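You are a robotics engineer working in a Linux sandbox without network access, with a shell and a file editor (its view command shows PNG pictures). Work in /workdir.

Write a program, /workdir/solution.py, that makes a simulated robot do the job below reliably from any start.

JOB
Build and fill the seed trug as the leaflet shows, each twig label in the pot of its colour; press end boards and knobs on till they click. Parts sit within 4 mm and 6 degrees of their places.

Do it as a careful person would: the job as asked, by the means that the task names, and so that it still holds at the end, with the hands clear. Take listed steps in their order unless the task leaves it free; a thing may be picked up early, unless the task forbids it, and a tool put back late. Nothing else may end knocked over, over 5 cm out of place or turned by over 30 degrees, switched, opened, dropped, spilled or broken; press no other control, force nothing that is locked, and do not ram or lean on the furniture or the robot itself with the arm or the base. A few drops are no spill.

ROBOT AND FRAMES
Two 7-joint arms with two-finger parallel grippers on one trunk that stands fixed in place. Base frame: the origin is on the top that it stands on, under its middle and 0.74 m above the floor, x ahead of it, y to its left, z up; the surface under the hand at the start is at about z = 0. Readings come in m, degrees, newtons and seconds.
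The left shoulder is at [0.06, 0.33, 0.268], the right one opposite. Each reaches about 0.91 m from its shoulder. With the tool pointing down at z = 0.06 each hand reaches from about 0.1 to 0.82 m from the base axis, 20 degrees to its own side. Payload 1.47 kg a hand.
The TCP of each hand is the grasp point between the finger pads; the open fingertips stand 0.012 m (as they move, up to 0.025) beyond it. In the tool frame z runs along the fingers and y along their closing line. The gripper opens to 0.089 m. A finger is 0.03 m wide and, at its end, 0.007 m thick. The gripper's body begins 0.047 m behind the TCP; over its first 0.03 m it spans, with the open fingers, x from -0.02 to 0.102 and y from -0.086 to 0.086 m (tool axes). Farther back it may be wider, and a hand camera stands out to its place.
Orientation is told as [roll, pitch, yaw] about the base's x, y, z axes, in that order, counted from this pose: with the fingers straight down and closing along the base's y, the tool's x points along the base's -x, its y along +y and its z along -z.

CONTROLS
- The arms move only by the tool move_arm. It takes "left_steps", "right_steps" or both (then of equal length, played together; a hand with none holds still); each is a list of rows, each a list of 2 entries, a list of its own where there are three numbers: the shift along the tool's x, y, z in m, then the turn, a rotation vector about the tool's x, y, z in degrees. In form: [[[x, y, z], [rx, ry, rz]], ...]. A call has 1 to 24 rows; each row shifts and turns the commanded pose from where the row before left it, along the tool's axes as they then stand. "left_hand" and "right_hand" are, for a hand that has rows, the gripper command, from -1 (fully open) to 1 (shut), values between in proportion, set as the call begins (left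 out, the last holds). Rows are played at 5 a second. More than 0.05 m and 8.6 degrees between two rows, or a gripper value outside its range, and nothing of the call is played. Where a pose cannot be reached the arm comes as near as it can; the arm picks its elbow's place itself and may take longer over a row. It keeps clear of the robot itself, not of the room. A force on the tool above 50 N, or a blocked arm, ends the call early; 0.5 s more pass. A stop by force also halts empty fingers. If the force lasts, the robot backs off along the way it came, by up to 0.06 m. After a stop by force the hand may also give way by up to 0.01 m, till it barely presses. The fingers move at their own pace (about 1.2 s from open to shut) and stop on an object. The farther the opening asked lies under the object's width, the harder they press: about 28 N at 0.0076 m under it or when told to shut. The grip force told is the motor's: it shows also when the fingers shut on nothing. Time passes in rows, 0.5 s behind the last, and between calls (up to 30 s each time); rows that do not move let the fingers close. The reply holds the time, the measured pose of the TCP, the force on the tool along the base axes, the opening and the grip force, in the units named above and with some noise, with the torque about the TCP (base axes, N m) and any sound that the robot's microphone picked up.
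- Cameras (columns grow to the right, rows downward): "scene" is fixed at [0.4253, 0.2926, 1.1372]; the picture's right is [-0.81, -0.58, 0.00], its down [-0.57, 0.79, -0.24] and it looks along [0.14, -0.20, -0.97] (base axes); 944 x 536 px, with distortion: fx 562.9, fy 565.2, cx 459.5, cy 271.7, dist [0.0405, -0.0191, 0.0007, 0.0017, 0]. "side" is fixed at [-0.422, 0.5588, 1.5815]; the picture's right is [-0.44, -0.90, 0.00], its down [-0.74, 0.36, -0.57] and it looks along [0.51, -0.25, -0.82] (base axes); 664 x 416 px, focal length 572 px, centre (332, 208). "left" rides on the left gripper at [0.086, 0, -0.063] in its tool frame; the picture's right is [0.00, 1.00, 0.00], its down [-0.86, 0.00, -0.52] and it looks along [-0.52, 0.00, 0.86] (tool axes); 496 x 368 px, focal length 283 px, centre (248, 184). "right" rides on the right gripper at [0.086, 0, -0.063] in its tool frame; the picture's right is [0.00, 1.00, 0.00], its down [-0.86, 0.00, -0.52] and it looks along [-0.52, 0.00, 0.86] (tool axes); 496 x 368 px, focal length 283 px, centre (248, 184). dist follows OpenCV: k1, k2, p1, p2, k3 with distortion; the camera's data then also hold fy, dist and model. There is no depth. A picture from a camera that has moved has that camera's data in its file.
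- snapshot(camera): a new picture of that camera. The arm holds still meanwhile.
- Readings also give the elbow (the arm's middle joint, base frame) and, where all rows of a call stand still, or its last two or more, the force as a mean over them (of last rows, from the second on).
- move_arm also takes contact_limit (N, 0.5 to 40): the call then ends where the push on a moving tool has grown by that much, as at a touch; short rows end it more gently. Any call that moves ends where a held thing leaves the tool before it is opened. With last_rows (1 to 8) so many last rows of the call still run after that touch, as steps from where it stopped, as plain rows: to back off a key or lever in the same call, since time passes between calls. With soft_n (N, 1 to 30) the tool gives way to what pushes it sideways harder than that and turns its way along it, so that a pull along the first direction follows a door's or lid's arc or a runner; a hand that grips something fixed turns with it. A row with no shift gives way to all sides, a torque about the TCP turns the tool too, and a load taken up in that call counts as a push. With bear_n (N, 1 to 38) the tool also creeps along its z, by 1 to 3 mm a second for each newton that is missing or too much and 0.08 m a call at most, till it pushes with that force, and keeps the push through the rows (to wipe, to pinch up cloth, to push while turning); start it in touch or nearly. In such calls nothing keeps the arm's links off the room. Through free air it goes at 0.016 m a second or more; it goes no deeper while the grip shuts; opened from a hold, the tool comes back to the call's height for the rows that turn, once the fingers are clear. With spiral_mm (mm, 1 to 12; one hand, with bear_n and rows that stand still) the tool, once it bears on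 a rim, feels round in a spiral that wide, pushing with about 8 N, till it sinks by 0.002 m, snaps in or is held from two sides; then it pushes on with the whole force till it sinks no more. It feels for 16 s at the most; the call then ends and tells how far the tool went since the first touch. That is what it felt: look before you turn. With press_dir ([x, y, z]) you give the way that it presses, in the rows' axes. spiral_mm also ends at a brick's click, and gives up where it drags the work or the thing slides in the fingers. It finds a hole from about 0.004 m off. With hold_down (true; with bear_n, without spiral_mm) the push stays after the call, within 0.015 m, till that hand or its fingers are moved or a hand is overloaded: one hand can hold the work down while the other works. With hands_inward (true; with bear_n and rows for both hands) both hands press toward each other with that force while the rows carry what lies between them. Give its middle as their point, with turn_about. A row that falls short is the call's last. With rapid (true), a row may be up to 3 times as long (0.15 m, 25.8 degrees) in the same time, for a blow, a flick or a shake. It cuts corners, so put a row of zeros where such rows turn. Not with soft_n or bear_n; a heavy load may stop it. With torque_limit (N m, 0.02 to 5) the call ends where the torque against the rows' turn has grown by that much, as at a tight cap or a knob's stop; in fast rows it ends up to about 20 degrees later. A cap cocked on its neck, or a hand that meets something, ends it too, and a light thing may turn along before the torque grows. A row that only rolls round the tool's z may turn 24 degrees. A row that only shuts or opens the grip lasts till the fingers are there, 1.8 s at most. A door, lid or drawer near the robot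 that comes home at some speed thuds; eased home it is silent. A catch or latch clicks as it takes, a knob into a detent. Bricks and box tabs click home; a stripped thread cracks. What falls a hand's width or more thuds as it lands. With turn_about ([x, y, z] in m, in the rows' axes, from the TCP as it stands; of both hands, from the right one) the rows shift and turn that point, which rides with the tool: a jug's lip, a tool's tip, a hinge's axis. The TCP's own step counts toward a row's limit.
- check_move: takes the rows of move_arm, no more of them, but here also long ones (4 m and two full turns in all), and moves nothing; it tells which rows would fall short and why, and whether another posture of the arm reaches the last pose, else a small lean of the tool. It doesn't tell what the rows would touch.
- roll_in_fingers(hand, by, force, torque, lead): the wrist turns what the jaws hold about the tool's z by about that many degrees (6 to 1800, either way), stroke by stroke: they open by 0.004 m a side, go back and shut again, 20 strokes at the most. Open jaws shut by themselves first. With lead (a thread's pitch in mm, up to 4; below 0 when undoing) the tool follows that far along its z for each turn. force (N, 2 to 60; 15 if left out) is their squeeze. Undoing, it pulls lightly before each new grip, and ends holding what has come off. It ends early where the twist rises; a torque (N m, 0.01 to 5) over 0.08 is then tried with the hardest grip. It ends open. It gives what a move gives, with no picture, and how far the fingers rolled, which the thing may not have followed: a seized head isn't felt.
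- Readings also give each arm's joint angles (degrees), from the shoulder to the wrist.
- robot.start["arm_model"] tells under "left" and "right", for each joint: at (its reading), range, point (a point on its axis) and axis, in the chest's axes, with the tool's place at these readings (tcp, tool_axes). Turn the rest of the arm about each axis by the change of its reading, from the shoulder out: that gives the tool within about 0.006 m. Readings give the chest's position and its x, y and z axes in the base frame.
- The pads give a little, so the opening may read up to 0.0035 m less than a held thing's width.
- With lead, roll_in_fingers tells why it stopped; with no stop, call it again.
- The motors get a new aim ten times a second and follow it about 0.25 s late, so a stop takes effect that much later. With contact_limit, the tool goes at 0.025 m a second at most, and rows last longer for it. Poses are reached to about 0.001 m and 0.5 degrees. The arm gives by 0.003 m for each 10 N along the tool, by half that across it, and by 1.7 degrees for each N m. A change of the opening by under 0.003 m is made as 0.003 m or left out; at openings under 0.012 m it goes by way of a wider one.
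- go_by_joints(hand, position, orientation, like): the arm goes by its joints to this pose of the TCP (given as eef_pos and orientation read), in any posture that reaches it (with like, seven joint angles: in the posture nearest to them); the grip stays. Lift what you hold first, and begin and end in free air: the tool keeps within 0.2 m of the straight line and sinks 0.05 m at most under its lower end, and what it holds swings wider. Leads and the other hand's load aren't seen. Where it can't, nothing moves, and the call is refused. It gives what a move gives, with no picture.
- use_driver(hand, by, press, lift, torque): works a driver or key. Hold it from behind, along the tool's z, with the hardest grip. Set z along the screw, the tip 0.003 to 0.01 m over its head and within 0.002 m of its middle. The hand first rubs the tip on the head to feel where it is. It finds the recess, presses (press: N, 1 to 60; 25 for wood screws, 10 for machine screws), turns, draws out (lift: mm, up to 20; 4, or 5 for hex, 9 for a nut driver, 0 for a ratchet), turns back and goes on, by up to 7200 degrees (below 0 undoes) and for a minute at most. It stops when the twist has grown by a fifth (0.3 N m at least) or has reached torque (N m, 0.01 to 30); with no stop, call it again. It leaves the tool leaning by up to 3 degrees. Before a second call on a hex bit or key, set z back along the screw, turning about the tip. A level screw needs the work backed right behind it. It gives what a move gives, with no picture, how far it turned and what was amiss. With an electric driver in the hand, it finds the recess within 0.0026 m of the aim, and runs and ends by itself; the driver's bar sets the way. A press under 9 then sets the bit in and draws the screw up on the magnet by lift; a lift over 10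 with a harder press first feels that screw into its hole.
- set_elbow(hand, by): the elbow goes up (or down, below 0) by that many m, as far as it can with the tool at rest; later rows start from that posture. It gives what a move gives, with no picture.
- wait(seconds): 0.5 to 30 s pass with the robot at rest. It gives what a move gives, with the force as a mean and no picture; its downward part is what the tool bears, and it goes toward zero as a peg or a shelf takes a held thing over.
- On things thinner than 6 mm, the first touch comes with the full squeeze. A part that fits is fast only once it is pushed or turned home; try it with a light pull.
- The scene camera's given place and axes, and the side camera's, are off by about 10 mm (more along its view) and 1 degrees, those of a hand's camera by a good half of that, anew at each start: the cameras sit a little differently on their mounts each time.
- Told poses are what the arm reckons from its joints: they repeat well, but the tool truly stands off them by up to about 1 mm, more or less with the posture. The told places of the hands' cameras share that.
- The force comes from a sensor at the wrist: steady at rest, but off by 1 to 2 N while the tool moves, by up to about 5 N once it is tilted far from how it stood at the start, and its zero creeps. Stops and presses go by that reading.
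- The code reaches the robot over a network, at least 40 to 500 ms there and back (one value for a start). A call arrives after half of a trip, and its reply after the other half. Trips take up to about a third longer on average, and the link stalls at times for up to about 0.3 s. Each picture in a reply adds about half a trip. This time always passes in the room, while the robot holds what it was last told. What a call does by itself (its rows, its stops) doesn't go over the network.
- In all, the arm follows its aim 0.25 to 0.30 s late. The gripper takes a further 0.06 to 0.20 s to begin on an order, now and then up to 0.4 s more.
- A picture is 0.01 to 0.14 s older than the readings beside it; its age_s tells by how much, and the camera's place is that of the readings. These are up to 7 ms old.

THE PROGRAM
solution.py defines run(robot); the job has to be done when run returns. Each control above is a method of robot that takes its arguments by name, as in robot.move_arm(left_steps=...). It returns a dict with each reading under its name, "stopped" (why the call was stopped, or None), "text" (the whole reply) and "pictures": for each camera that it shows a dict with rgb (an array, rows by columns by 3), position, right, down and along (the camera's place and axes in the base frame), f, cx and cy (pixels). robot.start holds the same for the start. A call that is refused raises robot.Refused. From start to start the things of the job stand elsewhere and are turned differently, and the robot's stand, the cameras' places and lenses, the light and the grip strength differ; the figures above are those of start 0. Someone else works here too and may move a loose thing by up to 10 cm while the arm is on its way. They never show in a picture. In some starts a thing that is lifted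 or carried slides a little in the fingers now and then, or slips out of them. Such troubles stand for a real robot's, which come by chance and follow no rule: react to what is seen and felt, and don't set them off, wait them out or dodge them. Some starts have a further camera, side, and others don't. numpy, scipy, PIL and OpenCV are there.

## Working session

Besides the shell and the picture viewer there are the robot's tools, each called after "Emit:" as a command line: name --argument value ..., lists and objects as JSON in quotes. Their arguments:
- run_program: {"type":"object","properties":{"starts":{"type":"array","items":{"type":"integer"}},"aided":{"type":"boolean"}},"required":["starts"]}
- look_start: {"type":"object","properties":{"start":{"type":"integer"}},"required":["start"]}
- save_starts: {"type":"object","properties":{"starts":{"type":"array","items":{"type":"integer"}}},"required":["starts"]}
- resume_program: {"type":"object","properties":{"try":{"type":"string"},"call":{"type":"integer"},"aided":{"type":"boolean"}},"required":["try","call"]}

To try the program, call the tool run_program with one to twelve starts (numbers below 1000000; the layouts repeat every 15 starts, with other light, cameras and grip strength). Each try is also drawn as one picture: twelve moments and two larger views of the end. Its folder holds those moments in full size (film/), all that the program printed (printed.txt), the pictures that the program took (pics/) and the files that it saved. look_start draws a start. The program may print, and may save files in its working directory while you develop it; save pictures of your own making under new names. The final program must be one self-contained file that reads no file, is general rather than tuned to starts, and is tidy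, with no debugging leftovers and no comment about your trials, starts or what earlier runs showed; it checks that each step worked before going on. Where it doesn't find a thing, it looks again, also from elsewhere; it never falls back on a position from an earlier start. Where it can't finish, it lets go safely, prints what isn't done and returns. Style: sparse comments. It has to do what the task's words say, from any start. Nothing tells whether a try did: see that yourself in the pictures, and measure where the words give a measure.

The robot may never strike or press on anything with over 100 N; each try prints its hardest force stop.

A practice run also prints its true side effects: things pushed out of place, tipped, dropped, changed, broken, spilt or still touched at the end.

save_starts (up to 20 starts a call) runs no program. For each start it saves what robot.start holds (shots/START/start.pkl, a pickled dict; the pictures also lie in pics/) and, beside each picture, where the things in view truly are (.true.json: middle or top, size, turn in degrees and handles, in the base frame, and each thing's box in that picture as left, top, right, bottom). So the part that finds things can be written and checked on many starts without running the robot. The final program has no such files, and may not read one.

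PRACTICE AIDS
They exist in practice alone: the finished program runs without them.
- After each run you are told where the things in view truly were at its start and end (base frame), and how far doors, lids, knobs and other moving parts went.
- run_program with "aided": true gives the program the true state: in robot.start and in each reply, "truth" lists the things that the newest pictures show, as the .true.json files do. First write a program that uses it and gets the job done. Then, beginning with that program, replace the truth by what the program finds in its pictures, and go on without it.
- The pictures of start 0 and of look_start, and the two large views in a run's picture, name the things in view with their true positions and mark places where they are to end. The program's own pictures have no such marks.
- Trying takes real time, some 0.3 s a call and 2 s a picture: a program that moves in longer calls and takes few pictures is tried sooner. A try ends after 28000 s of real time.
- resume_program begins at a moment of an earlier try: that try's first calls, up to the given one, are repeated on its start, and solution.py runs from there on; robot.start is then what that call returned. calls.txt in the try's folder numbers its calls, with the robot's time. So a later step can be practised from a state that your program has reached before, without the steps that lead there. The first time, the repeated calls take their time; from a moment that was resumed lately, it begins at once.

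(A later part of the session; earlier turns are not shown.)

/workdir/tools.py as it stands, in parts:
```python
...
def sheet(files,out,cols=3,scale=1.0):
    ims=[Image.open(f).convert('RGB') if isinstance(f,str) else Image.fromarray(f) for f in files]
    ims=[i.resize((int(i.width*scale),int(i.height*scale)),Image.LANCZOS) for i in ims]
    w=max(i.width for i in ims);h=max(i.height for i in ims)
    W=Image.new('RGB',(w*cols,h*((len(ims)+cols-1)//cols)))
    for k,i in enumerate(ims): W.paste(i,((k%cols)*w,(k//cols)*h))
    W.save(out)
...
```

Emit:
run_program --starts '[60012,60027,60042,60000,60001,60002,60004,60006,60009,60010,60013,60014]' --aided false

```text
start 60012: the program ran to its end; ended at 1283 s after 666 calls; force stops 0; side effects: none; picture: runs/055_start60012/film.png
truly, at the start (base frame, m): trug floor middle [0.478, 0.02, 0.016], turned -178.0 degrees; side slat middle [0.208, -0.049, 0.029], turned 172.0 degrees; side slat middle [0.201, -0.101, 0.029], turned 172.0 degrees; pot plate middle [0.79, -0.004, 0.012], turned 164.0 degrees; red thumb pot middle [0.822, 0.212, 0.023], turned 95.0 degrees; red twig label middle [0.226, 0.027, 0.049], turned 174.0 degrees; yellow thumb pot middle [0.385, 0.18, 0.023], turned -106.0 degrees; yellow twig label middle [0.106, 0.039, 0.049], turned 174.0 degrees; blue thumb pot middle [0.197, 0.218, 0.023], turned -119.0 degrees; blue twig label middle [0.305, 0.019, 0.049], turned 174.0 degrees; purple thumb pot middle [0.088, 0.117, 0.023], turned 16.0 degrees; purple twig label middle [0.146, 0.035, 0.049], turned 174.0 degrees; white thumb pot middle [0.622, 0.237, 0.023], turned -128.0 degrees; white twig label middle [0.186, 0.031, 0.049], turned 174.0 degrees; green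 thumb pot middle [0.488, 0.244, 0.023], turned 174.0 degrees; green twig label middle [0.266, 0.023, 0.049], turned 174.0 degrees
truly, at the end (base frame, m): trug floor middle [0.478, 0.019, 0.016], turned -178.0 degrees; side slat middle [0.476, 0.089, 0.033], turned -178.0 degrees; side slat middle [0.48, -0.051, 0.033], turned -178.0 degrees; pot plate middle [0.479, 0.019, 0.035], turned -178.0 degrees; red thumb pot middle [0.545, -0.013, 0.037], turned 73.0 degrees; red twig label middle [0.545, -0.014, 0.07], turned -118.0 degrees; yellow thumb pot middle [0.479, -0.017, 0.037], turned -90.0 degrees; yellow twig label middle [0.479, -0.017, 0.07], turned 177.0 degrees; blue thumb pot middle [0.413, -0.019, 0.037], turned -70.0 degrees; blue twig label middle [0.412, -0.02, 0.07], turned 163.0 degrees; purple thumb pot middle [0.542, 0.057, 0.037], turned -26.0 degrees; purple twig label middle [0.541, 0.056, 0.07], turned 113.0 degrees; white thumb pot middle [0.477, 0.054, 0.037], turned -133.0 degrees; white twig label middle [0.477, 0.053, 0.07], turned 113.0 degrees; green thumb pot middle [0.41, 0.052, 0.037], turned 79.0 degrees; green twig label middle [0.41, 0.052, 0.07], turned 134.0 degrees
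end board: the end board slipped out of the right hand
The trug is built and filled.

start 60027: the program ran to its end; ended at 1416 s after 663 calls; force stops 0; side effects: none; picture: runs/055_start60027/film.png
truly, at the start (base frame, m): trug floor middle [0.478, 0.02, 0.016], turned -178.0 degrees; side slat middle [0.208, -0.049, 0.029], turned 172.0 degrees; side slat middle [0.201, -0.101, 0.029], turned 172.0 degrees; pot plate middle [0.79, -0.004, 0.012], turned 164.0 degrees; red thumb pot middle [0.822, 0.212, 0.023], turned 95.0 degrees; red twig label middle [0.226, 0.027, 0.049], turned 174.0 degrees; yellow thumb pot middle [0.385, 0.18, 0.023], turned -106.0 degrees; yellow twig label middle [0.106, 0.039, 0.049], turned 174.0 degrees; blue thumb pot middle [0.197, 0.218, 0.023], turned -119.0 degrees; blue twig label middle [0.305, 0.019, 0.049], turned 174.0 degrees; purple thumb pot middle [0.088, 0.117, 0.023], turned 16.0 degrees; purple twig label middle [0.146, 0.035, 0.049], turned 174.0 degrees; white thumb pot middle [0.622, 0.237, 0.023], turned -128.0 degrees; white twig label middle [0.186, 0.031, 0.049], turned 174.0 degrees; green thumb pot middle [0.488, 0.244, 0.023], turned 174.0 degrees; green twig label middle [0.266, 0.023, 0.049], turned 174.0 degrees
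truly, at the end (base frame, m): trug floor middle [0.479, 0.019, 0.016], turned -178.0 degrees; side slat middle [0.476, 0.089, 0.033], turned -177.0 degrees; side slat middle [0.482, -0.051, 0.033], turned -177.0 degrees; pot plate middle [0.479, 0.02, 0.035], turned -177.0 degrees; red thumb pot middle [0.546, -0.013, 0.037], turned 83.0 degrees; red twig label middle [0.546, -0.014, 0.07], turned -101.0 degrees; yellow thumb pot middle [0.481, -0.015, 0.037], turned 112.0 degrees; yellow twig label middle [0.482, -0.015, 0.07], turned 174.0 degrees; blue thumb pot middle [0.416, -0.019, 0.037], turned -41.0 degrees; blue twig label middle [0.416, -0.018, 0.07], turned 163.0 degrees; purple thumb pot middle [0.543, 0.058, 0.037], turned -19.0 degrees; purple twig label middle [0.542, 0.058, 0.07], turned 94.0 degrees; white thumb pot middle [0.478, 0.054, 0.037], turned 48.0 degrees; white twig label middle [0.478, 0.055, 0.07], turned 118.0 degrees; green thumb pot middle [0.411, 0.051, 0.037], turned 96.0 degrees; green twig label middle [0.411, 0.05, 0.07], turned 126.0 degrees
The trug is built and filled.

start 60042: the program ran to its end; ended at 1495 s after 703 calls; force stops 0; side effects: none; picture: runs/055_start60042/film.png
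truly, at the start (base frame, m): trug floor middle [0.478, 0.02, 0.016], turned -178.0 degrees; side slat middle [0.208, -0.049, 0.029], turned 172.0 degrees; side slat middle [0.201, -0.101, 0.029], turned 172.0 degrees; pot plate middle [0.79, -0.004, 0.012], turned 164.0 degrees; red thumb pot middle [0.822, 0.212, 0.023], turned 95.0 degrees; red twig label middle [0.226, 0.027, 0.049], turned 174.0 degrees; yellow thumb pot middle [0.385, 0.18, 0.023], turned -106.0 degrees; yellow twig label middle [0.106, 0.039, 0.049], turned 174.0 degrees; blue thumb pot middle [0.197, 0.218, 0.023], turned -119.0 degrees; blue twig label middle [0.305, 0.019, 0.049], turned 174.0 degrees; purple thumb pot middle [0.088, 0.117, 0.023], turned 16.0 degrees; purple twig label middle [0.146, 0.035, 0.049], turned 174.0 degrees; white thumb pot middle [0.622, 0.237, 0.023], turned -128.0 degrees; white twig label middle [0.186, 0.031, 0.049], turned 174.0 degrees; green thumb pot middle [0.488, 0.244, 0.023], turned 174.0 degrees; green twig label middle [0.266, 0.023, 0.049], turned 174.0 degrees
truly, at the end (base frame, m): trug floor middle [0.478, 0.02, 0.016], turned -177.0 degrees; side slat middle [0.475, 0.09, 0.033], turned -177.0 degrees; side slat middle [0.482, -0.051, 0.033], turned -177.0 degrees; pot plate middle [0.478, 0.02, 0.035], turned -177.0 degrees; red thumb pot middle [0.545, -0.011, 0.037], turned 72.0 degrees; red twig label middle [0.546, -0.01, 0.07], turned 155.0 degrees; yellow thumb pot middle [0.48, -0.016, 0.037], turned -88.0 degrees; yellow twig label middle [0.481, -0.016, 0.07], turned 159.0 degrees; blue thumb pot middle [0.414, -0.02, 0.037], turned -72.0 degrees; blue twig label middle [0.415, -0.019, 0.07], turned 163.0 degrees; purple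 thumb pot middle [0.542, 0.058, 0.037], turned -11.0 degrees; purple twig label middle [0.542, 0.057, 0.07], turned 123.0 degrees; white thumb pot middle [0.476, 0.056, 0.037], turned -46.0 degrees; white twig label middle [0.475, 0.054, 0.07], turned 167.0 degrees; green thumb pot middle [0.41, 0.052, 0.037], turned 160.0 degrees; green twig label middle [0.41, 0.053, 0.07], turned 174.0 degrees
white pot: the white pot is not where it was
white pot: the white pot slipped out of the left hand
The trug is built and filled.

start 60000: the program ran to its end; ended at 1339 s after 651 calls; force stops 0; side effects: none; picture: runs/055_start60000/film.png
truly, at the start (base frame, m): trug floor middle [0.509, 0.02, 0.016], turned 0.0 degrees; side slat middle [0.189, -0.046, 0.029], turned 174.0 degrees; side slat middle [0.183, -0.098, 0.029], turned 174.0 degrees; pot plate middle [0.772, -0.035, 0.012], turned 177.0 degrees; red thumb pot middle [0.835, 0.201, 0.023], turned 154.0 degrees; red twig label middle [0.207, 0.035, 0.049], turned 173.0 degrees; yellow thumb pot middle [0.1, 0.133, 0.023], turned -73.0 degrees; yellow twig label middle [0.088, 0.05, 0.049], turned 173.0 degrees; blue thumb pot middle [0.229, -0.213, 0.023], turned -89.0 degrees; blue twig label middle [0.286, 0.025, 0.049], turned 173.0 degrees; purple thumb pot middle [0.216, 0.153, 0.023], turned 89.0 degrees; purple twig label middle [0.128, 0.045, 0.049], turned 173.0 degrees; white thumb pot middle [0.503, 0.222, 0.023], turned 51.0 degrees; white twig label middle [0.167, 0.04, 0.049], turned 173.0 degrees; green thumb pot middle [0.62, 0.287, 0.023], turned 168.0 degrees; green twig label middle [0.247, 0.03, 0.049], turned 173.0 degrees
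truly, at the end (base frame, m): trug floor middle [0.509, 0.019, 0.016], turned 0.0 degrees; side slat middle [0.509, 0.09, 0.033], turned 180.0 degrees; side slat middle [0.508, -0.051, 0.033], turned 180.0 degrees; pot plate middle [0.509, 0.02, 0.035], turned 180.0 degrees; red thumb pot middle [0.443, 0.055, 0.037], turned -14.0 degrees; red twig label middle [0.443, 0.055, 0.07], turned -121.0 degrees; yellow thumb pot middle [0.509, 0.055, 0.037], turned -131.0 degrees; yellow twig label middle [0.508, 0.055, 0.07], turned -168.0 degrees; blue thumb pot middle [0.575, 0.054, 0.037], turned -3.0 degrees; blue twig label middle [0.575, 0.054, 0.07], turned 158.0 degrees; purple thumb pot middle [0.442, -0.016, 0.037], turned 117.0 degrees; purple twig label middle [0.441, -0.016, 0.07], turned -130.0 degrees; white thumb pot middle [0.509, -0.015, 0.037], turned 58.0 degrees; white twig label middle [0.509, -0.016, 0.07], turned 147.0 degrees; green thumb pot middle [0.575, -0.016, 0.037], turned 82.0 degrees; green twig label middle [0.576, -0.017, 0.07], turned 128.0 degrees
red pot: the red pot is not where it was
The trug is built and filled.

start 60001: the program ran to its end; ended at 1256 s after 623 calls; force stops 0; side effects: none; picture: runs/055_start60001/film.png
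truly, at the start (base frame, m): trug floor middle [0.496, 0.037, 0.016], turned 174.0 degrees; side slat middle [0.193, -0.119, 0.029], turned 171.0 degrees; side slat middle [0.185, -0.17, 0.029], turned 171.0 degrees; pot plate middle [0.755, -0.022, 0.012], turned 180.0 degrees; red thumb pot middle [0.859, 0.095, 0.023], turned -100.0 degrees; red twig label middle [0.247, -0.037, 0.049], turned -180.0 degrees; yellow thumb pot middle [0.459, 0.231, 0.023], turned -129.0 degrees; yellow twig label middle [0.127, -0.038, 0.049], turned -180.0 degrees; blue thumb pot middle [0.276, 0.287, 0.023], turned -94.0 degrees; blue twig label middle [0.327, -0.037, 0.049], turned -180.0 degrees; purple thumb pot middle [0.252, 0.16, 0.023], turned 23.0 degrees; purple twig label middle [0.167, -0.038, 0.049], turned -180.0 degrees; white thumb pot middle [0.668, 0.266, 0.023], turned -144.0 degrees; white twig label middle [0.207, -0.038, 0.049], turned -180.0 degrees; green thumb pot middle [0.717, 0.145, 0.023], turned 153.0 degrees; green twig label middle [0.287, -0.037, 0.049], turned -180.0 degrees
truly, at the end (base frame, m): trug floor middle [0.497, 0.037, 0.016], turned 174.0 degrees; side slat middle [0.49, -0.033, 0.033], turned 174.0 degrees; side slat middle [0.504, 0.107, 0.033], turned 174.0 degrees; pot plate middle [0.497, 0.037, 0.035], turned 174.0 degrees; red thumb pot middle [0.559, -0.004, 0.037], turned -121.0 degrees; red twig label middle [0.557, -0.003, 0.07], turned -174.0 degrees; yellow thumb pot middle [0.494, 0.003, 0.037], turned 139.0 degrees; yellow twig label middle [0.494, 0.003, 0.07], turned -161.0 degrees; blue thumb pot middle [0.428, 0.009, 0.037], turned -176.0 degrees; blue twig label middle [0.43, 0.009, 0.07], turned -145.0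 degrees; purple thumb pot middle [0.566, 0.065, 0.037], turned 36.0 degrees; purple twig label middle [0.565, 0.066, 0.07], turned -156.0 degrees; white thumb pot middle [0.501, 0.071, 0.037], turned -147.0 degrees; white twig label middle [0.501, 0.07, 0.07], turned -149.0 degrees; green thumb pot middle [0.435, 0.079, 0.037], turned 82.0 degrees; green twig label middle [0.435, 0.079, 0.07], turned -106.0 degrees
knob: the knob is not where it was
The trug is built and filled.

start 60002: the program ran to its end; ended at 1679 s after 668 calls; force stops 0; side effects: none; picture: runs/055_start60002/film.png
truly, at the start (base frame, m): trug floor middle [0.487, 0.025, 0.016], turned -178.0 degrees; side slat middle [0.198, -0.038, 0.029], turned 176.0 degrees; side slat middle [0.195, -0.09, 0.029], turned 176.0 degrees; pot plate middle [0.746, -0.041, 0.012], turned -180.0 degrees; red thumb pot middle [0.664, 0.1, 0.023], turned -39.0 degrees; red twig label middle [0.238, 0.041, 0.049], turned 169.0 degrees; yellow thumb pot middle [0.442, 0.183, 0.023], turned -71.0 degrees; yellow twig label middle [0.12, 0.064, 0.049], turned 169.0 degrees; blue thumb pot middle [0.208, 0.241, 0.023], turned 140.0 degrees; blue twig label middle [0.316, 0.025, 0.049], turned 169.0 degrees; purple thumb pot middle [0.305, -0.145, 0.023], turned 11.0 degrees; purple twig label middle [0.159, 0.056, 0.049], turned 169.0 degrees; white thumb pot middle [0.606, 0.207, 0.023], turned -84.0 degrees; white twig label middle [0.198, 0.048, 0.049], turned 169.0 degrees; green thumb pot middle [0.912, 0.132, 0.023], turned -4.0 degrees; green twig label middle [0.277, 0.033, 0.049], turned 169.0 degrees
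truly, at the end (base frame, m): trug floor middle [0.487, 0.025, 0.016], turned -178.0 degrees; side slat middle [0.486, 0.095, 0.033], turned -178.0 degrees; side slat middle [0.489, -0.045, 0.033], turned -178.0 degrees; pot plate middle [0.488, 0.025, 0.035], turned -178.0 degrees; red thumb pot middle [0.554, -0.009, 0.037], turned -51.0 degrees; red twig label middle [0.554, -0.008, 0.07], turned 152.0 degrees; yellow thumb pot middle [0.488, -0.01, 0.037], turned -114.0 degrees; yellow twig label middle [0.487, -0.011, 0.07], turned 112.0 degrees; blue thumb pot middle [0.422, -0.012, 0.037], turned -169.0 degrees; blue twig label middle [0.422, -0.012, 0.07], turned 145.0 degrees; purple thumb pot middle [0.552, 0.062, 0.037], turned 38.0 degrees; purple twig label middle [0.552, 0.061, 0.07], turned 105.0 degrees; white thumb pot middle [0.486, 0.06, 0.037], turned -130.0 degrees; white twig label middle [0.486, 0.061, 0.07], turned 98.0 degrees; green thumb pot middle [0.42, 0.058, 0.037], turned -44.0 degrees; green twig label middle [0.419, 0.057, 0.07], turned 129.0 degrees
purple pot: the purple pot is not where it was
knob: the fingers did not get to the knob
knob: no free way for the left arm
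knob: no free way for the left arm
knob: no free way for the left arm
knob: no free way for the left arm
knob: no free way for the left arm
knob: no free way for the left arm
knob: no free way for the left arm
knob: no way to take the knob
knob: no free way for the left arm
knob: no free way for the left arm
knob: no free way for the left arm
knob: no free way for the left arm
knob: no free way for the left arm
knob: no free way for the left arm
knob: no way to take the knob
Stopped: gave up on the knob.
Not done: knob.

start 60004: the program ran to its end; ended at 1282 s after 565 calls; force stops 0; side effects: none; picture: runs/055_start60004/film.png
truly, at the start (base frame, m): trug floor middle [0.475, 0.032, 0.016], turned -179.0 degrees; side slat middle [0.199, -0.074, 0.029], turned -167.0 degrees; side slat middle [0.21, -0.124, 0.029], turned -167.0 degrees; pot plate middle [0.743, -0.072, 0.012], turned 168.0 degrees; red thumb pot middle [0.843, -0.24, 0.023], turned -87.0 degrees; red twig label middle [0.222, 0.035, 0.049], turned 166.0 degrees; yellow thumb pot middle [0.434, 0.292, 0.023], turned 154.0 degrees; yellow twig label middle [0.106, 0.064, 0.049], turned 166.0 degrees; blue thumb pot middle [0.136, 0.195, 0.023], turned 119.0 degrees; blue twig label middle [0.3, 0.015, 0.049], turned 166.0 degrees; purple thumb pot middle [0.337, 0.213, 0.023], turned 96.0 degrees; purple twig label middle [0.145, 0.054, 0.049], turned 166.0 degrees; white thumb pot middle [0.602, 0.192, 0.023], turned 179.0 degrees; white twig label middle [0.184, 0.044, 0.049], turned 166.0 degrees; green thumb pot middle [0.729, 0.149, 0.023], turned 135.0 degrees; green twig label middle [0.261, 0.025, 0.049], turned 166.0 degrees
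truly, at the end (base frame, m): trug floor middle [0.475, 0.033, 0.016], turned -179.0 degrees; side slat middle [0.474, 0.102, 0.033], turned -179.0 degrees; side slat middle [0.476, -0.038, 0.033], turned -179.0 degrees; pot plate middle [0.475, 0.033, 0.035], turned -179.0 degrees; red thumb pot middle [0.542, -0.002, 0.037], turned -93.0 degrees; red twig label middle [0.222, 0.035, 0.049], turned 166.0 degrees; yellow thumb pot middle [0.476, -0.003, 0.037], turned 144.0 degrees; yellow twig label middle [0.106, 0.064, 0.049], turned 166.0 degrees; blue thumb pot middle [0.408, -0.005, 0.037], turned -156.0 degrees; blue twig label middle [0.3, 0.015, 0.049], turned 166.0 degrees; purple thumb pot middle [0.337, 0.213, 0.023], turned 96.0 degrees; purple twig label middle [0.145, 0.054, 0.049], turned 166.0 degrees; white thumb pot middle [0.602, 0.192, 0.023], turned 179.0 degrees; white twig label middle [0.184, 0.044, 0.049], turned 166.0 degrees; green thumb pot middle [0.729, 0.149, 0.023], turned 135.0 degrees; green twig label middle [0.261, 0.025, 0.049], turned 166.0 degrees
blue pot: the blue pot does not sit right
blue pot: the blue pot is not where it was
blue pot: the blue pot was not found
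blue pot: the blue pot was not found
blue pot: the blue pot was not found
Stopped: gave up on the blue pot.
Not done: blue pot, purple pot, white pot, green pot, red label, yellow label, blue label, purple label, white label, green label, handle, knob, knob.

start 60006: the program ran to its end; ended at 1379 s after 619 calls; force stops 0; side effects: none; picture: runs/055_start60006/film.png
truly, at the start (base frame, m): trug floor middle [0.488, 0.125, 0.016], turned -172.0 degrees; side slat middle [0.222, -0.049, 0.029], turned 178.0 degrees; side slat middle [0.22, -0.101, 0.029], turned 178.0 degrees; pot plate middle [0.769, -0.028, 0.012], turned -171.0 degrees; red thumb pot middle [0.844, 0.216, 0.023], turned 81.0 degrees; red twig label middle [0.214, 0.032, 0.049], turned -178.0 degrees; yellow thumb pot middle [0.196, 0.23, 0.023], turned -122.0 degrees; yellow twig label middle [0.094, 0.028, 0.049], turned -178.0 degrees; blue thumb pot middle [0.21, -0.207, 0.023], turned 44.0 degrees; blue twig label middle [0.294, 0.035, 0.049], turned -178.0 degrees; purple thumb pot middle [0.287, 0.208, 0.023], turned -121.0 degrees; purple twig label middle [0.134, 0.029, 0.049], turned -178.0 degrees; white thumb pot middle [0.663, 0.276, 0.023], turned -62.0 degrees; white twig label middle [0.174, 0.031, 0.049], turned -178.0 degrees; green thumb pot middle [0.748, 0.139, 0.023], turned -115.0 degrees; green twig label middle [0.254, 0.034, 0.049], turned -178.0 degrees
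truly, at the end (base frame, m): trug floor middle [0.488, 0.125, 0.016], turned -172.0 degrees; side slat middle [0.478, 0.195, 0.033], turned -172.0 degrees; side slat middle [0.497, 0.056, 0.033], turned -172.0 degrees; pot plate middle [0.488, 0.126, 0.035], turned -172.0 degrees; red thumb pot middle [0.558, 0.099, 0.037], turned 62.0 degrees; red twig label middle [0.557, 0.098, 0.07], turned -108.0 degrees; yellow thumb pot middle [0.494, 0.091, 0.037], turned -173.0 degrees; yellow twig label middle [0.495, 0.091, 0.07], turned -152.0 degrees; blue thumb pot middle [0.427, 0.08, 0.037], turned 44.0 degrees; blue twig label middle [0.427, 0.08, 0.07], turned 156.0 degrees; purple thumb pot middle [0.548, 0.169, 0.037], turned -169.0 degrees; purple twig label middle [0.548, 0.169, 0.07], turned -134.0 degrees; white thumb pot middle [0.483, 0.16, 0.037], turned -135.0 degrees; white twig label middle [0.484, 0.159, 0.07], turned 108.0 degrees; green thumb pot middle [0.418, 0.151, 0.037], turned 24.0 degrees; green twig label middle [0.418, 0.15, 0.07], turned 112.0 degrees
red pot: the red pot is not where it was
The trug is built and filled.

start 60009: the program ran to its end; ended at 1407 s after 627 calls; force stops 0; side effects: none; picture: runs/055_start60009/film.png
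truly, at the start (base frame, m): trug floor middle [0.491, 0.013, 0.016], turned 178.0 degrees; side slat middle [0.191, -0.032, 0.029], turned -180.0 degrees; side slat middle [0.191, -0.084, 0.029], turned -180.0 degrees; pot plate middle [0.75, -0.021, 0.012], turned -176.0 degrees; red thumb pot middle [0.661, 0.201, 0.023], turned 11.0 degrees; red twig label middle [0.23, 0.02, 0.049], turned 180.0 degrees; yellow thumb pot middle [0.571, 0.148, 0.023], turned 173.0 degrees; yellow twig label middle [0.11, 0.02, 0.049], turned 180.0 degrees; blue thumb pot middle [0.287, 0.117, 0.023], turned 40.0 degrees; blue twig label middle [0.31, 0.02, 0.049], turned 180.0 degrees; purple thumb pot middle [0.197, 0.177, 0.023], turned -45.0 degrees; purple twig label middle [0.15, 0.02, 0.049], turned 180.0 degrees; white thumb pot middle [0.796, 0.168, 0.023], turned 137.0 degrees; white twig label middle [0.19, 0.02, 0.049], turned 180.0 degrees; green thumb pot middle [0.665, -0.146, 0.023], turned 65.0 degrees; green twig label middle [0.27, 0.02, 0.049], turned 180.0 degrees
truly, at the end (base frame, m): trug floor middle [0.491, 0.012, 0.016], turned 178.0 degrees; side slat middle [0.494, 0.082, 0.033], turned 178.0 degrees; side slat middle [0.489, -0.058, 0.033], turned 178.0 degrees; pot plate middle [0.492, 0.012, 0.035], turned 178.0 degrees; red thumb pot middle [0.556, -0.026, 0.037], turned -52.0 degrees; red twig label middle [0.555, -0.027, 0.07], turned -174.0 degrees; yellow thumb pot middle [0.491, -0.024, 0.037], turned -177.0 degrees; yellow twig label middle [0.491, -0.024, 0.07], turned -174.0 degrees; blue thumb pot middle [0.424, -0.021, 0.037], turned 81.0 degrees; blue twig label middle [0.423, -0.021, 0.07], turned 166.0 degrees; purple thumb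 pot middle [0.558, 0.045, 0.037], turned -81.0 degrees; purple twig label middle [0.558, 0.045, 0.07], turned -165.0 degrees; white thumb pot middle [0.493, 0.047, 0.037], turned -170.0 degrees; white twig label middle [0.492, 0.047, 0.07], turned 136.0 degrees; green thumb pot middle [0.427, 0.049, 0.037], turned 111.0 degrees; green twig label middle [0.427, 0.05, 0.07], turned 157.0 degrees
yellow pot: the yellow pot is not where it was
The trug is built and filled.

start 60010: the program ran to its end; ended at 1526 s after 691 calls; force stops 0; side effects: none; picture: runs/055_start60010/film.png
truly, at the start (base frame, m): trug floor middle [0.486, 0.111, 0.016], turned -74.0 degrees; side slat middle [0.185, -0.118, 0.029], turned -178.0 degrees; side slat middle [0.187, -0.17, 0.029], turned -178.0 degrees; pot plate middle [0.802, -0.015, 0.012], turned 170.0 degrees; red thumb pot middle [0.87, 0.284, 0.023], turned -122.0 degrees; red twig label middle [0.224, -0.023, 0.049], turned 174.0 degrees; yellow thumb pot middle [0.233, 0.292, 0.023], turned -61.0 degrees; yellow twig label middle [0.104, -0.012, 0.049], turned 174.0 degrees; blue thumb pot middle [0.331, 0.064, 0.023], turned 1.0 degrees; blue twig label middle [0.303, -0.031, 0.049], turned 174.0 degrees; purple thumb pot middle [0.239, 0.094, 0.023], turned -123.0 degrees; purple twig label middle [0.144, -0.016, 0.049], turned 174.0 degrees; white thumb pot middle [0.668, 0.186, 0.023], turned 145.0 degrees; white twig label middle [0.184, -0.02, 0.049], turned 174.0 degrees; green thumb pot middle [0.69, 0.314, 0.023], turned 147.0 degrees; green twig label middle [0.264, -0.027, 0.049], turned 174.0 degrees
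truly, at the end (base frame, m): trug floor middle [0.486, 0.11, 0.016], turned -75.0 degrees; side slat middle [0.554, 0.128, 0.033], turned -75.0 degrees; side slat middle [0.417, 0.093, 0.033], turned -75.0 degrees; pot plate middle [0.486, 0.111, 0.035], turned 105.0 degrees; red thumb pot middle [0.503, 0.183, 0.037], turned -58.0 degrees; red twig label middle [0.504, 0.182, 0.07], turned -87.0 degrees; yellow thumb pot middle [0.52, 0.119, 0.037], turned 175.0 degrees; yellow twig label middle [0.52, 0.119, 0.07], turned 167.0 degrees; blue thumb pot middle [0.537, 0.055, 0.037], turned -41.0 degrees; blue twig label middle [0.537, 0.055, 0.07], turned 148.0 degrees; purple thumb pot middle [0.436, 0.166, 0.037], turned 25.0 degrees; purple twig label middle [0.436, 0.165, 0.07], turned -96.0 degrees; white thumb pot middle [0.452, 0.101, 0.037], turned 158.0 degrees; white twig label middle [0.451, 0.101, 0.07], turned -80.0 degrees; green thumb pot middle [0.469, 0.036, 0.037], turned 85.0 degrees; green twig label middle [0.469, 0.036, 0.07], turned -158.0 degrees
slat: the slat is not where it was
blue pot: the blue pot is not where it was
purple pot: the purple pot is no longer over its place
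red label: no way to take the red label
handle: the handle is no longer over its place
handle: the handle is no longer over its place
handle: the handle is no longer over its place
The trug is built and filled.

start 60013: the program ran to its end; ended at 1343 s after 670 calls; force stops 0; side effects: none; picture: runs/055_start60013/film.png
truly, at the start (base frame, m): trug floor middle [0.602, 0.011, 0.016], turned 178.0 degrees; side slat middle [0.3, -0.044, 0.029], turned -171.0 degrees; side slat middle [0.309, -0.095, 0.029], turned -171.0 degrees; pot plate middle [0.864, 0.022, 0.012], turned 169.0 degrees; red thumb pot middle [0.733, 0.185, 0.023], turned 136.0 degrees; red twig label middle [0.285, 0.038, 0.049], turned 179.0 degrees; yellow thumb pot middle [0.36, 0.104, 0.023], turned 86.0 degrees; yellow twig label middle [0.165, 0.04, 0.049], turned 179.0 degrees; blue thumb pot middle [0.433, 0.032, 0.023], turned 93.0 degrees; blue twig label middle [0.365, 0.037, 0.049], turned 179.0 degrees; purple thumb pot middle [0.392, 0.249, 0.023], turned -86.0 degrees; purple twig label middle [0.205, 0.039, 0.049], turned 179.0 degrees; white thumb pot middle [0.497, 0.216, 0.023], turned -116.0 degrees; white twig label middle [0.245, 0.038, 0.049], turned 179.0 degrees; green thumb pot middle [0.579, 0.155, 0.023], turned 88.0 degrees; green twig label middle [0.325, 0.037, 0.049], turned 179.0 degrees
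truly, at the end (base frame, m): trug floor middle [0.602, 0.011, 0.016], turned 178.0 degrees; side slat middle [0.6, -0.059, 0.033], turned 178.0 degrees; side slat middle [0.604, 0.081, 0.033], turned 178.0 degrees; pot plate middle [0.602, 0.01, 0.035], turned 178.0 degrees; red thumb pot middle [0.667, -0.026, 0.037], turned 115.0 degrees; red twig label middle [0.666, -0.026, 0.07], turned -97.0 degrees; yellow thumb pot middle [0.601, -0.024, 0.037], turned 30.0 degrees; yellow twig label middle [0.602, -0.024, 0.07], turned 119.0 degrees; blue thumb pot middle [0.535, -0.022, 0.037], turned 48.0 degrees; blue twig label middle [0.534, -0.022, 0.07], turned 114.0 degrees; purple thumb pot middle [0.67, 0.043, 0.037], turned -134.0 degrees; purple twig label middle [0.67, 0.043, 0.07], turned -170.0 degrees; white thumb pot middle [0.604, 0.045, 0.037], turned -107.0 degrees; white twig label middle [0.604, 0.045, 0.07], turned 114.0 degrees; green thumb pot middle [0.538, 0.048, 0.037], turned 83.0 degrees; green twig label middle [0.538, 0.048, 0.07], turned 175.0 degrees
pot plate: the pot plate is no longer over its place
pot plate: the pot plate is not where it was
The trug is built and filled.

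start 60014: the program ran to its end; ended at 1665 s after 647 calls; force stops 0; side effects: none; picture: runs/055_start60014/film.png
truly, at the start (base frame, m): trug floor middle [0.49, 0.181, 0.016], turned 116.0 degrees; side slat middle [0.209, -0.042, 0.029], turned -177.0 degrees; side slat middle [0.212, -0.094, 0.029], turned -177.0 degrees; pot plate middle [0.745, -0.015, 0.012], turned 179.0 degrees; red thumb pot middle [0.712, 0.322, 0.023], turned -111.0 degrees; red twig label middle [0.194, 0.053, 0.049], turned 178.0 degrees; yellow thumb pot middle [0.282, 0.176, 0.023], turned -175.0 degrees; yellow twig label middle [0.074, 0.057, 0.049], turned 178.0 degrees; blue thumb pot middle [0.416, -0.016, 0.023], turned 85.0 degrees; blue twig label middle [0.274, 0.049, 0.049], turned 178.0 degrees; purple thumb pot middle [0.156, 0.186, 0.023], turned -20.0 degrees; purple twig label middle [0.114, 0.056, 0.049], turned 178.0 degrees; white thumb pot middle [0.897, -0.065, 0.023], turned 27.0 degrees; white twig label middle [0.154, 0.054, 0.049], turned 178.0 degrees; green thumb pot middle [0.829, 0.177, 0.023], turned -24.0 degrees; green twig label middle [0.234, 0.051, 0.049], turned 178.0 degrees
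truly, at the end (base frame, m): trug floor middle [0.49, 0.181, 0.016], turned 117.0 degrees; side slat middle [0.427, 0.15, 0.033], turned 117.0 degrees; side slat middle [0.553, 0.212, 0.033], turned -63.0 degrees; pot plate middle [0.491, 0.182, 0.035], turned -64.0 degrees; red thumb pot middle [0.489, 0.106, 0.037], turned -139.0 degrees; red twig label middle [0.489, 0.107, 0.07], turned 108.0 degrees; yellow thumb pot middle [0.46, 0.167, 0.037], turned 155.0 degrees; yellow twig label middle [0.459, 0.167, 0.07], turned -173.0 degrees; blue thumb pot middle [0.429, 0.225, 0.037], turned 146.0 degrees; blue twig label middle [0.429, 0.225, 0.07], turned 130.0 degrees; purple thumb pot middle [0.551, 0.138, 0.037], turned 151.0 degrees; purple twig label middle [0.549, 0.137, 0.07], turned 156.0 degrees; white thumb pot middle [0.52, 0.196, 0.037], turned 50.0 degrees; white twig label middle [0.522, 0.197, 0.07], turned -157.0 degrees; green thumb pot middle [0.492, 0.256, 0.037], turned 71.0 degrees; green twig label middle [0.491, 0.256, 0.07], turned 165.0 degrees
purple pot: the purple pot slipped out of the right hand
The trug is built and filled.
```

```bash
cd /workdir && cp solution.py final_v2.py; cp -r src src_old11
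for s in 60004 60002; do echo; awk '{printf "%s:%d:%s ",$1,$2,substr($4,1,1)}' runs/055_start$s/calls.txt | tr ' ' '\n' | awk -F: -v s=$s '(s==60004&&$1>255&&$1<345)||(s==60002&&$1>590)' | tr '\n' ' '; done
cat > t_sheet.py <<'E'
import sys,glob,os
from PIL import Image,ImageDraw
d=sys.argv[1]; lo,hi,step=map(int,sys.argv[2:5]); S=float(os.environ.get('S',.6)); C=int(os.environ.get('C',6))
ps=[p for p in sorted(glob.glob(f'runs/{d}/pics/*.png'),key=lambda p:int(os.path.basename(p).split('_')[0])) if lo<=int(os.path.basename(p).split('_')[0])<=hi][::step]
w,h=int(496*S),int(368*S); W=Image.new('RGB',(w*C,h*-(-len(ps)//C)))
for k,p in enumerate(ps):
    im=Image.open(p).convert('RGB').resize((w,h)); ImageDraw.Draw(im).text((4,4),os.path.basename(p),fill='red'); W.paste(im,((k%C)*w,(k//C)*h))
W.save(os.environ.get('O','v/a.png'))
E
S=.55 python3 t_sheet.py 055_start60004 300 385 1;  O=v/b.png S=.55 python3 t_sheet.py 055_start60002 655 800 1
```

```text
256:545:m 257:550:m 258:551:m 259:555:m 260:555:s 261:555:s 262:557:m 263:558:s 264:559:s 265:564:m 266:567:g 267:568:g 268:569:s 269:573:m 270:576:m 271:576:s 272:580:m 273:582:m 274:584:g 275:584:s 276:587:g 277:589:g 278:592:g 279:593:g 280:596:g 281:597:g 282:597:s 283:608:g 284:609:g 285:609:s 286:618:g 287:620:g 288:620:s 289:633:g 290:634:g 291:635:s 292:648:g 293:651:g 294:653:g 295:653:s 296:667:g 297:668:g 298:668:s 299:681:g 300:682:s 301:684:g 302:684:s 303:688:g 304:690:g 305:693:g 306:696:g 307:698:g 308:699:g 309:699:s 310:704:g 311:705:g 312:705:s 313:709:g 314:709:s 315:712:g 316:713:g 317:713:s 318:716:g 319:716:s 320:720:g 321:720:s 322:723:g 323:724:s 324:726:g 325:728:g 326:728:s 327:732:g 328:732:s 329:735:g 330:736:s 331:739:g 332:739:s 333:743:g 334:743:s 335:746:g 336:746:s 337:749:g 338:752:g 339:752:s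 340:756:g 341:759:g 342:760:g 343:762:g 344:762:s 
591:1280:s 592:1280:s 593:1284:m 594:1284:s 595:1285:s 596:1291:m 597:1291:s 598:1292:s 599:1296:m 600:1298:m 601:1298:s 602:1299:s 603:1307:m 604:1311:g 605:1313:g 606:1315:g 607:1316:g 608:1318:g 609:1318:s 610:1321:m 611:1322:s 612:1325:m 613:1327:m 614:1330:m 615:1330:s 616:1333:g 617:1335:g 618:1338:g 619:1339:g 620:1342:g 621:1344:m 622:1348:g 623:1350:g 624:1352:g 625:1353:s 626:1353:s 627:1358:m 628:1358:s 629:1358:s 630:1363:m 631:1364:m 632:1367:m 633:1367:s 634:1367:s 635:1370:m 636:1371:g 637:1375:m 638:1377:m 639:1380:m 640:1382:m 641:1385:m 642:1388:m 643:1391:g 644:1393:g 645:1396:g 646:1400:g 647:1402:g 648:1404:g 649:1405:g 650:1405:s 651:1410:m 652:1410:s 653:1411:m 654:1414:m 655:1442:m 656:1474:m 657:1508:g 658:1508:s 659:1542:g 660:1575:g 661:1575:s 662:1607:g 663:1638:g 664:1639:s 665:1647:g 666:1679:m 
```

View /workdir/v/a.png

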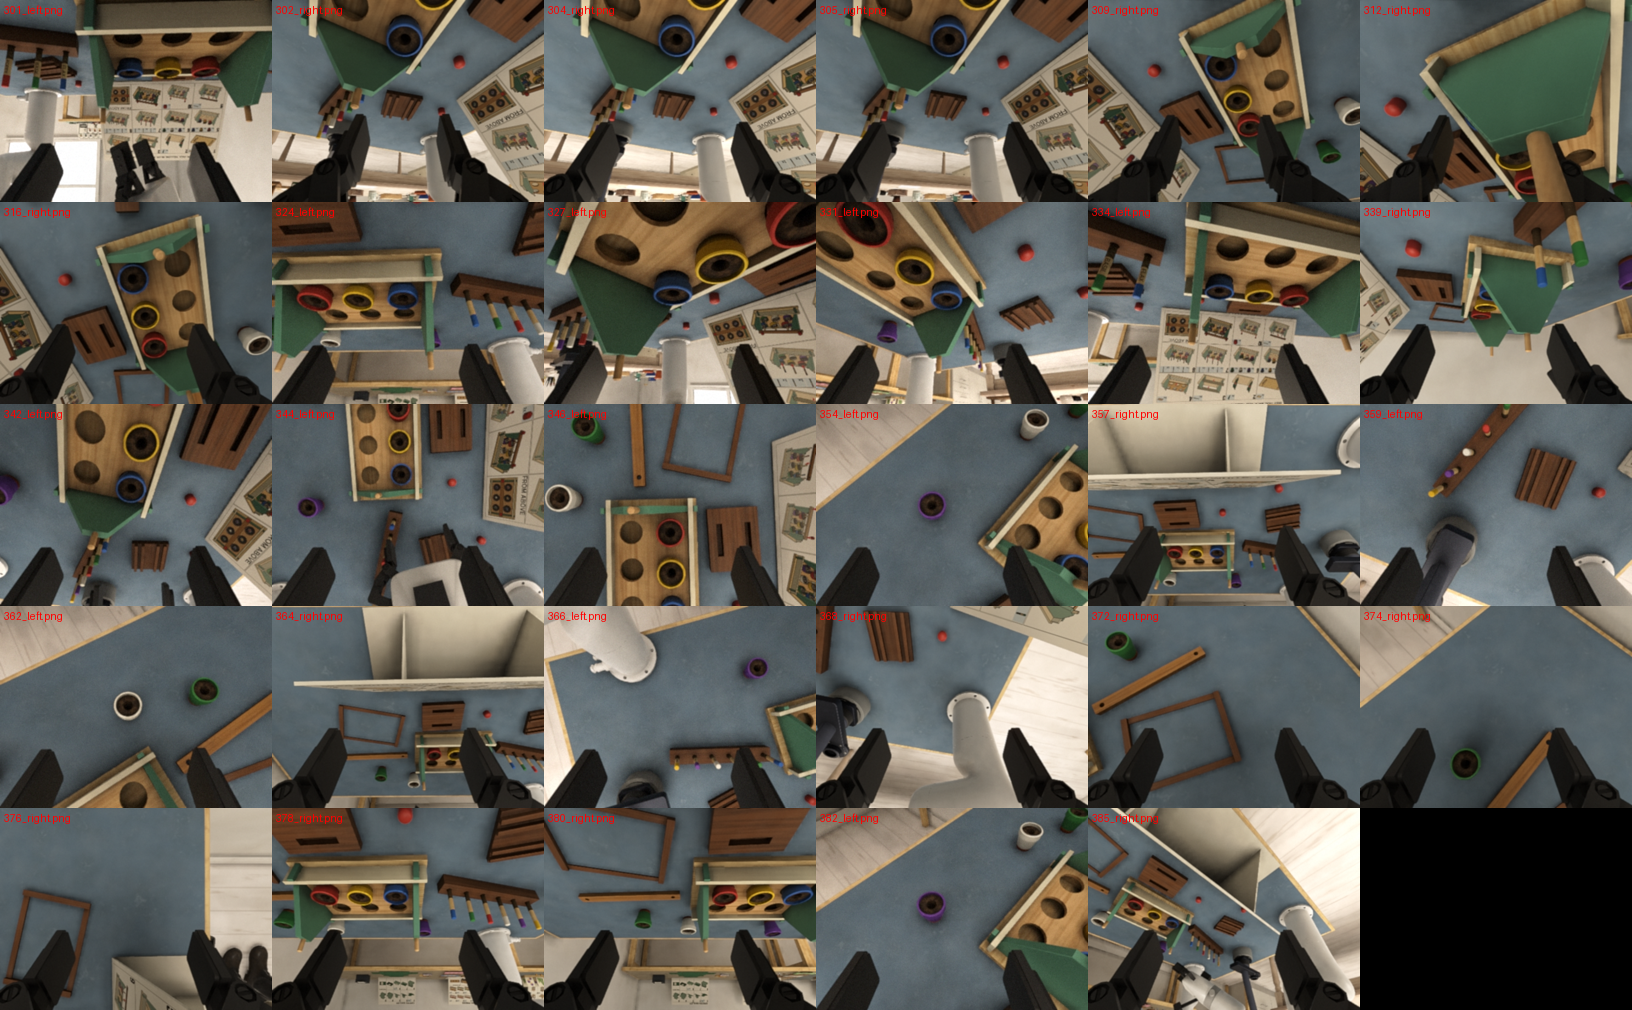

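View /workdir/v/b.png

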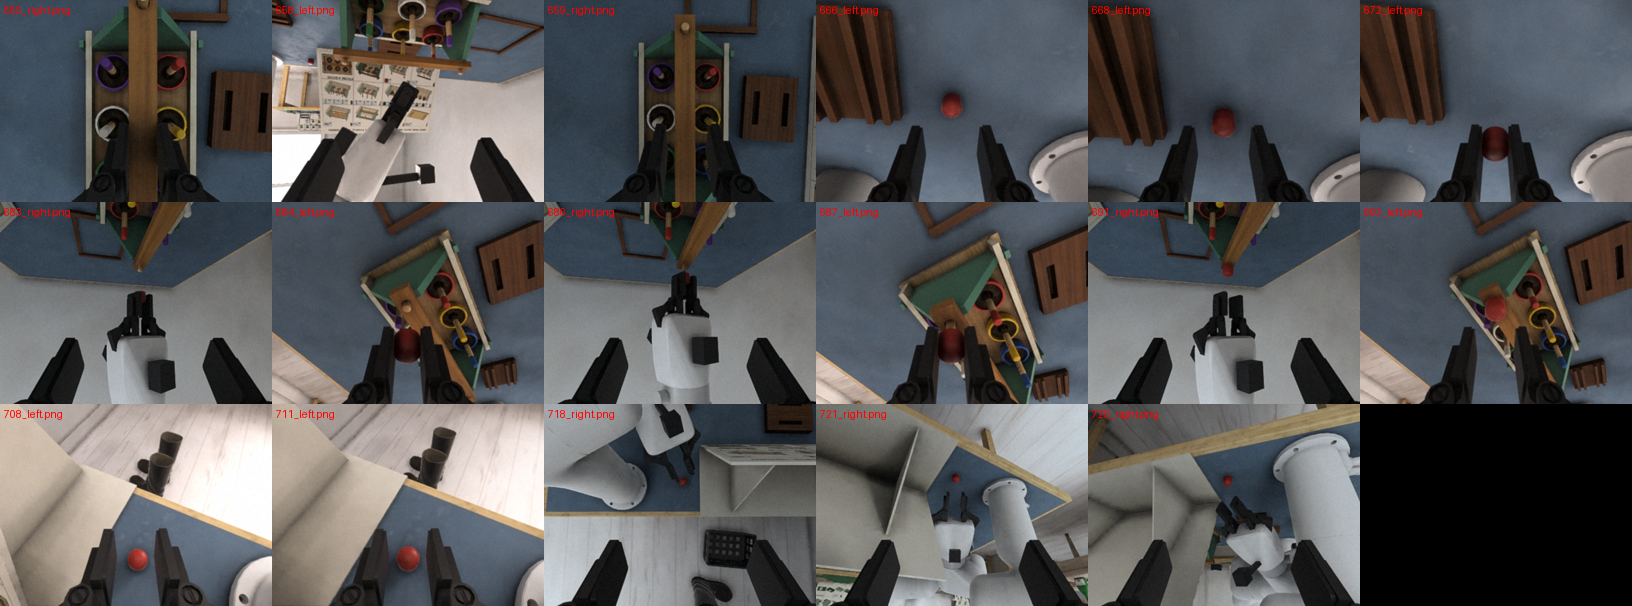

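```bash
cd /workdir
sed -n '/^def support/,/^def by_its_ends/p' src/40_sight.py | head -24; grep -n "def clarity" -A5 src/*.py; sed -n '/^class View/,/def visible_edges/p' src/40_sight.py | head -60; grep -n "def match" -A26 src/40_sight.py; grep -n "def load_cam" -A8 tools.py; grep -n "^POT\b" -A6 src/30_shapes.py
```

```text
def support(views, parts, things):
    """The share of the parts' outlines that the views bear out, and the number of samples that this rests on."""
    hits = []
    for part, view in itertools.product(parts, views):
        edges, outline = view.visible_edges(part, solids(things, part))
        edges = edges[outline & (edges["surface"] > 0)]
        if len(edges):
            near = max(1.2, 1.1 * MM * view.lens[0, 0] / apart(view.pose, part.pose))
            pixels, normals, weights = view.match(edges, np.ones(len(edges), bool), np.ceil(2 * near))
            misses = abs(((pixels - view.project(edges["point"])) * normals).sum(1))
            x, y = np.rint(pixels - 2 * normals).clip(0, view.size - 1).astype(int).T
            hits.append((misses < near) & (weights > 0.15) & (view.surfaces[edges["surface"], y, x] > 60))
    hits = np.concatenate([[], *hits])
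    return (hits.mean() if len(hits) else 0.0), len(hits)


src/30_shapes.py:256:    def clarity(self):
src/30_shapes.py-257-        """How well it can be expected to show: the filled trug hides its own edges, and its load shifts in it."""
src/30_shapes.py-258-        return 0.8 if self.shape is FLOOR and len(self.load) > 4 else 1.0
src/30_shapes.py-259-
src/30_shapes.py-260-    def boxes(self):
src/30_shapes.py-261-        return self.shape.boxes.at(self.pose)
class View:
    """One picture, with the robot's body as it stood then."""

    def __init__(self, picture, camera, body):
        self.camera, self.body, self.nudge = camera, body, np.eye(4)
        self.told = shift(*picture["position"])
        axes = np.transpose([picture["right"], picture["down"], picture["along"]])
        self.told[:3, :3] = Rotation.from_matrix(axes).as_matrix()
        self.lens = np.array([[picture["f"], 0, picture["cx"] - 0.5],
                              [0, picture.get("fy", picture["f"]), picture["cy"] - 0.5], [0, 0, 1]])
        rgb = np.asarray(picture["rgb"], np.float32)
        self.size = np.array(rgb.shape[1::-1])
        if "dist" in picture:
            maps = cv2.initUndistortRectifyMap(self.lens, np.array(picture["dist"], float), None, self.lens,
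                                               tuple(self.size), cv2.CV_32FC1)
            rgb = cv2.remap(rgb, *maps, cv2.INTER_CUBIC, borderMode=cv2.BORDER_REPLICATE).clip(0, 255)
        self.rgb = rgb
        logs = np.log(cv2.GaussianBlur(rgb, (0, 0), 0.8) + 2)
        if camera.table is None:
            spots = grid((0.15, 0.85), (-0.3, 0.3), 0.01)
            colours = self.read(logs, self.project(spots[self.frames(spots)]))
            blue = colours[:, 2] - colours[:, 0]
            camera.table = np.median(colours[blue > np.percentile(blue, 80) - 0.15], 0)
        self.logs = logs - camera.table
        self.surfaces = self.sort_surfaces()

    def sort_surfaces(self):
        r, g, b = self.logs.transpose(2, 0, 1)
        red, warm, light = r - g, r - b, (r + g + b) / 3
        timber = ramp(warm, 0.55, 0.7) * ramp(red, 0.1, 0.2) * ramp(red, 1.0, 0.8)
        other = ramp(np.hypot(red, b - g), 0.12, 0.25)
        other = np.maximum(other, ramp(light, -0.7, -1.0))
        pale = ramp(warm, 0.25, 0.38) * ramp(warm, 0.78, 0.65) * ramp(light, -1.0, -0.7) * ramp(red, 0.05, 0.14)
        paper = cv2.morphologyEx(np.where(pale > 0.5, light, -9), cv2.MORPH_CLOSE, np.ones((45, 45)))
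        layers = [0 * r, other, other, timber, pale,
                  ramp(g - (r + b) / 2, 0.09, 0.15) * ramp(red, 0.2, 0.1),
                  timber * ramp(light, 0.0, -0.2), ramp(red, 0.6, 0.8) * ramp(b - g, 0.25, 0.1),
                  ramp(warm, 0.15, 0.4) * ramp(light, -0.35, -0.65) * ramp(red, 0.95, 0.7) * ramp(red, -0.1, 0.1),
                  ramp(paper - light, 0.1, 0.25)]
        for paint in PAINTS.values():
            likeness = (red + 1j * (b - g)) / complex(*paint)
            depth = ramp(abs(likeness), 0.45, 0.65) * ramp(abs(likeness), 2.0, 1.6)
            layers.append(depth * ramp(abs(np.angle(likeness)) * min(np.hypot(*paint) + 0.15, 1), 0.42, 0.25))
        return np.array([(255 * layer).astype(np.uint8) for layer in layers])

    @property
    def pose(self):
        return self.told @ self.camera.pose @ self.nudge

    @property
    def eye(self):
        return self.pose[:3, 3]

    def project(self, points):
        rays = apply(inverse(self.pose), points) @ self.lens.T
        return rays[..., :2] / np.maximum(rays[..., 2:], 1e-3)

    def frames(self, points, margin=4):
        pixels = self.project(points)
        ahead = apply(inverse(self.pose), points)[..., 2] > 0.02
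217:    def match(self, edges, outline, reach):
218-        """Where the picture has an edge within reach of each sample: pixels, normals and weights."""
219-        pixels = self.project(edges["point"])
220-        along = unit(self.project(edges["point"] + MM * edges["along"]) - pixels)
221-        normals = along[:, ::-1] * [-1, 1]
222-        outward = self.project(edges["point"] + MM * edges["out"]) - pixels
223-        normals *= np.where((outward * normals).sum(1) < 0, -1, 1)[:, None]
224-        offsets = np.arange(-reach - 2, reach + 2.01, 0.5)
225-        line = pixels[:, None] + normals[:, None] * offsets[:, None]
226-        profile = np.mean([cv2.remap(self.rgb, (line + along[:, None] * k).astype(np.float32), None, cv2.INTER_CUBIC,
227-                                     borderMode=cv2.BORDER_REPLICATE) for k in (-1, 0, 1)], 0)
228-        slope = np.linalg.norm(profile[:, 4:-2] - profile[:, 2:-4], axis=2)
229-        strength = slope[:, 1:-1] / (25 + profile[:, 4:-4].mean(2))
230-        peaks = (slope[:, 1:-1] >= slope[:, 2:]) & (slope[:, 1:-1] > slope[:, :-2])
231-        x, y = np.rint(line).clip(0, self.size - 1).astype(int).transpose(2, 0, 1)
232-        own = self.surfaces[edges["surface"][:, None], y, x] / 255
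233-        fits = 0.15 + (own[:, :-8] - own[:, 8:]).clip(0) * outline[:, None]
234-        scores = np.sqrt(strength.clip(0)) * peaks * fits * np.exp(-(offsets[4:-4] / reach) ** 2)
235-        rows, best = np.arange(len(edges)), scores.argmax(1)
236-        a, b, c = (slope[rows, best + k] for k in range(3))
237-        found = offsets[4:-4][best] + (0.25 * (a - c) / (a - 2 * b + c - 1e-9)).clip(-0.5, 0.5)
238-        weights = ramp(strength[rows, best], 0.04, 0.25) * peaks[rows, best]
239-        return pixels + normals * found[:, None], normals, weights
240-
241-
242-def outline_scores(masks, shape, poses, samples):
243-    """How well the shape's outline shows at each pose, in the free parts of the views."""
3:def load_cam(png):
4-    c=json.load(open(png.replace('.png','.json')))
5-    c['rgb']=np.array(Image.open(png).convert('RGB'))
6-    return c
7-def ray(c,uv):
8-    uv=np.atleast_2d(np.array(uv,float))
9-    K=np.array([[c['f'],0,c['cx']],[0,c.get('fy',c['f']),c['cy']],[0,0,1]])
10-    n=cv2.undistortPoints(uv.reshape(-1,1,2),K,np.array(c.get('dist',[0]*5),float)).reshape(-1,2)
11-    return n[:,:1]*np.array(c['right'])+n[:,1:]*np.array(c['down'])+np.array(c['along'])
155:POT = Shape(
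156-    "pot",
157-    [lathe([(0, 0), (15, 0), (16.9, 9)], "any", 6), lathe([(16.9, 9), (21.6, 32)], "paint", 6),
158-     lathe([(21.6, 32), (23.1, 33.5), (23.3, 44.5), (22.4, 45.8), (21.2, 46.2)], "paint", 2),
159-     lathe([(21.2, 46.2), (20.5, 45.6), (20.45, 43)], "none", 1),
160-     lathe([(20, 45), (20, 46.2), (0, 46.2)], "soil", 5)],
161-    drum(23.3, 32, 46.5, 12) + drum(21.6, 16, 32) + drum(18.3, 0, 16), ((0, 0, 42), "soil"), 0,
```

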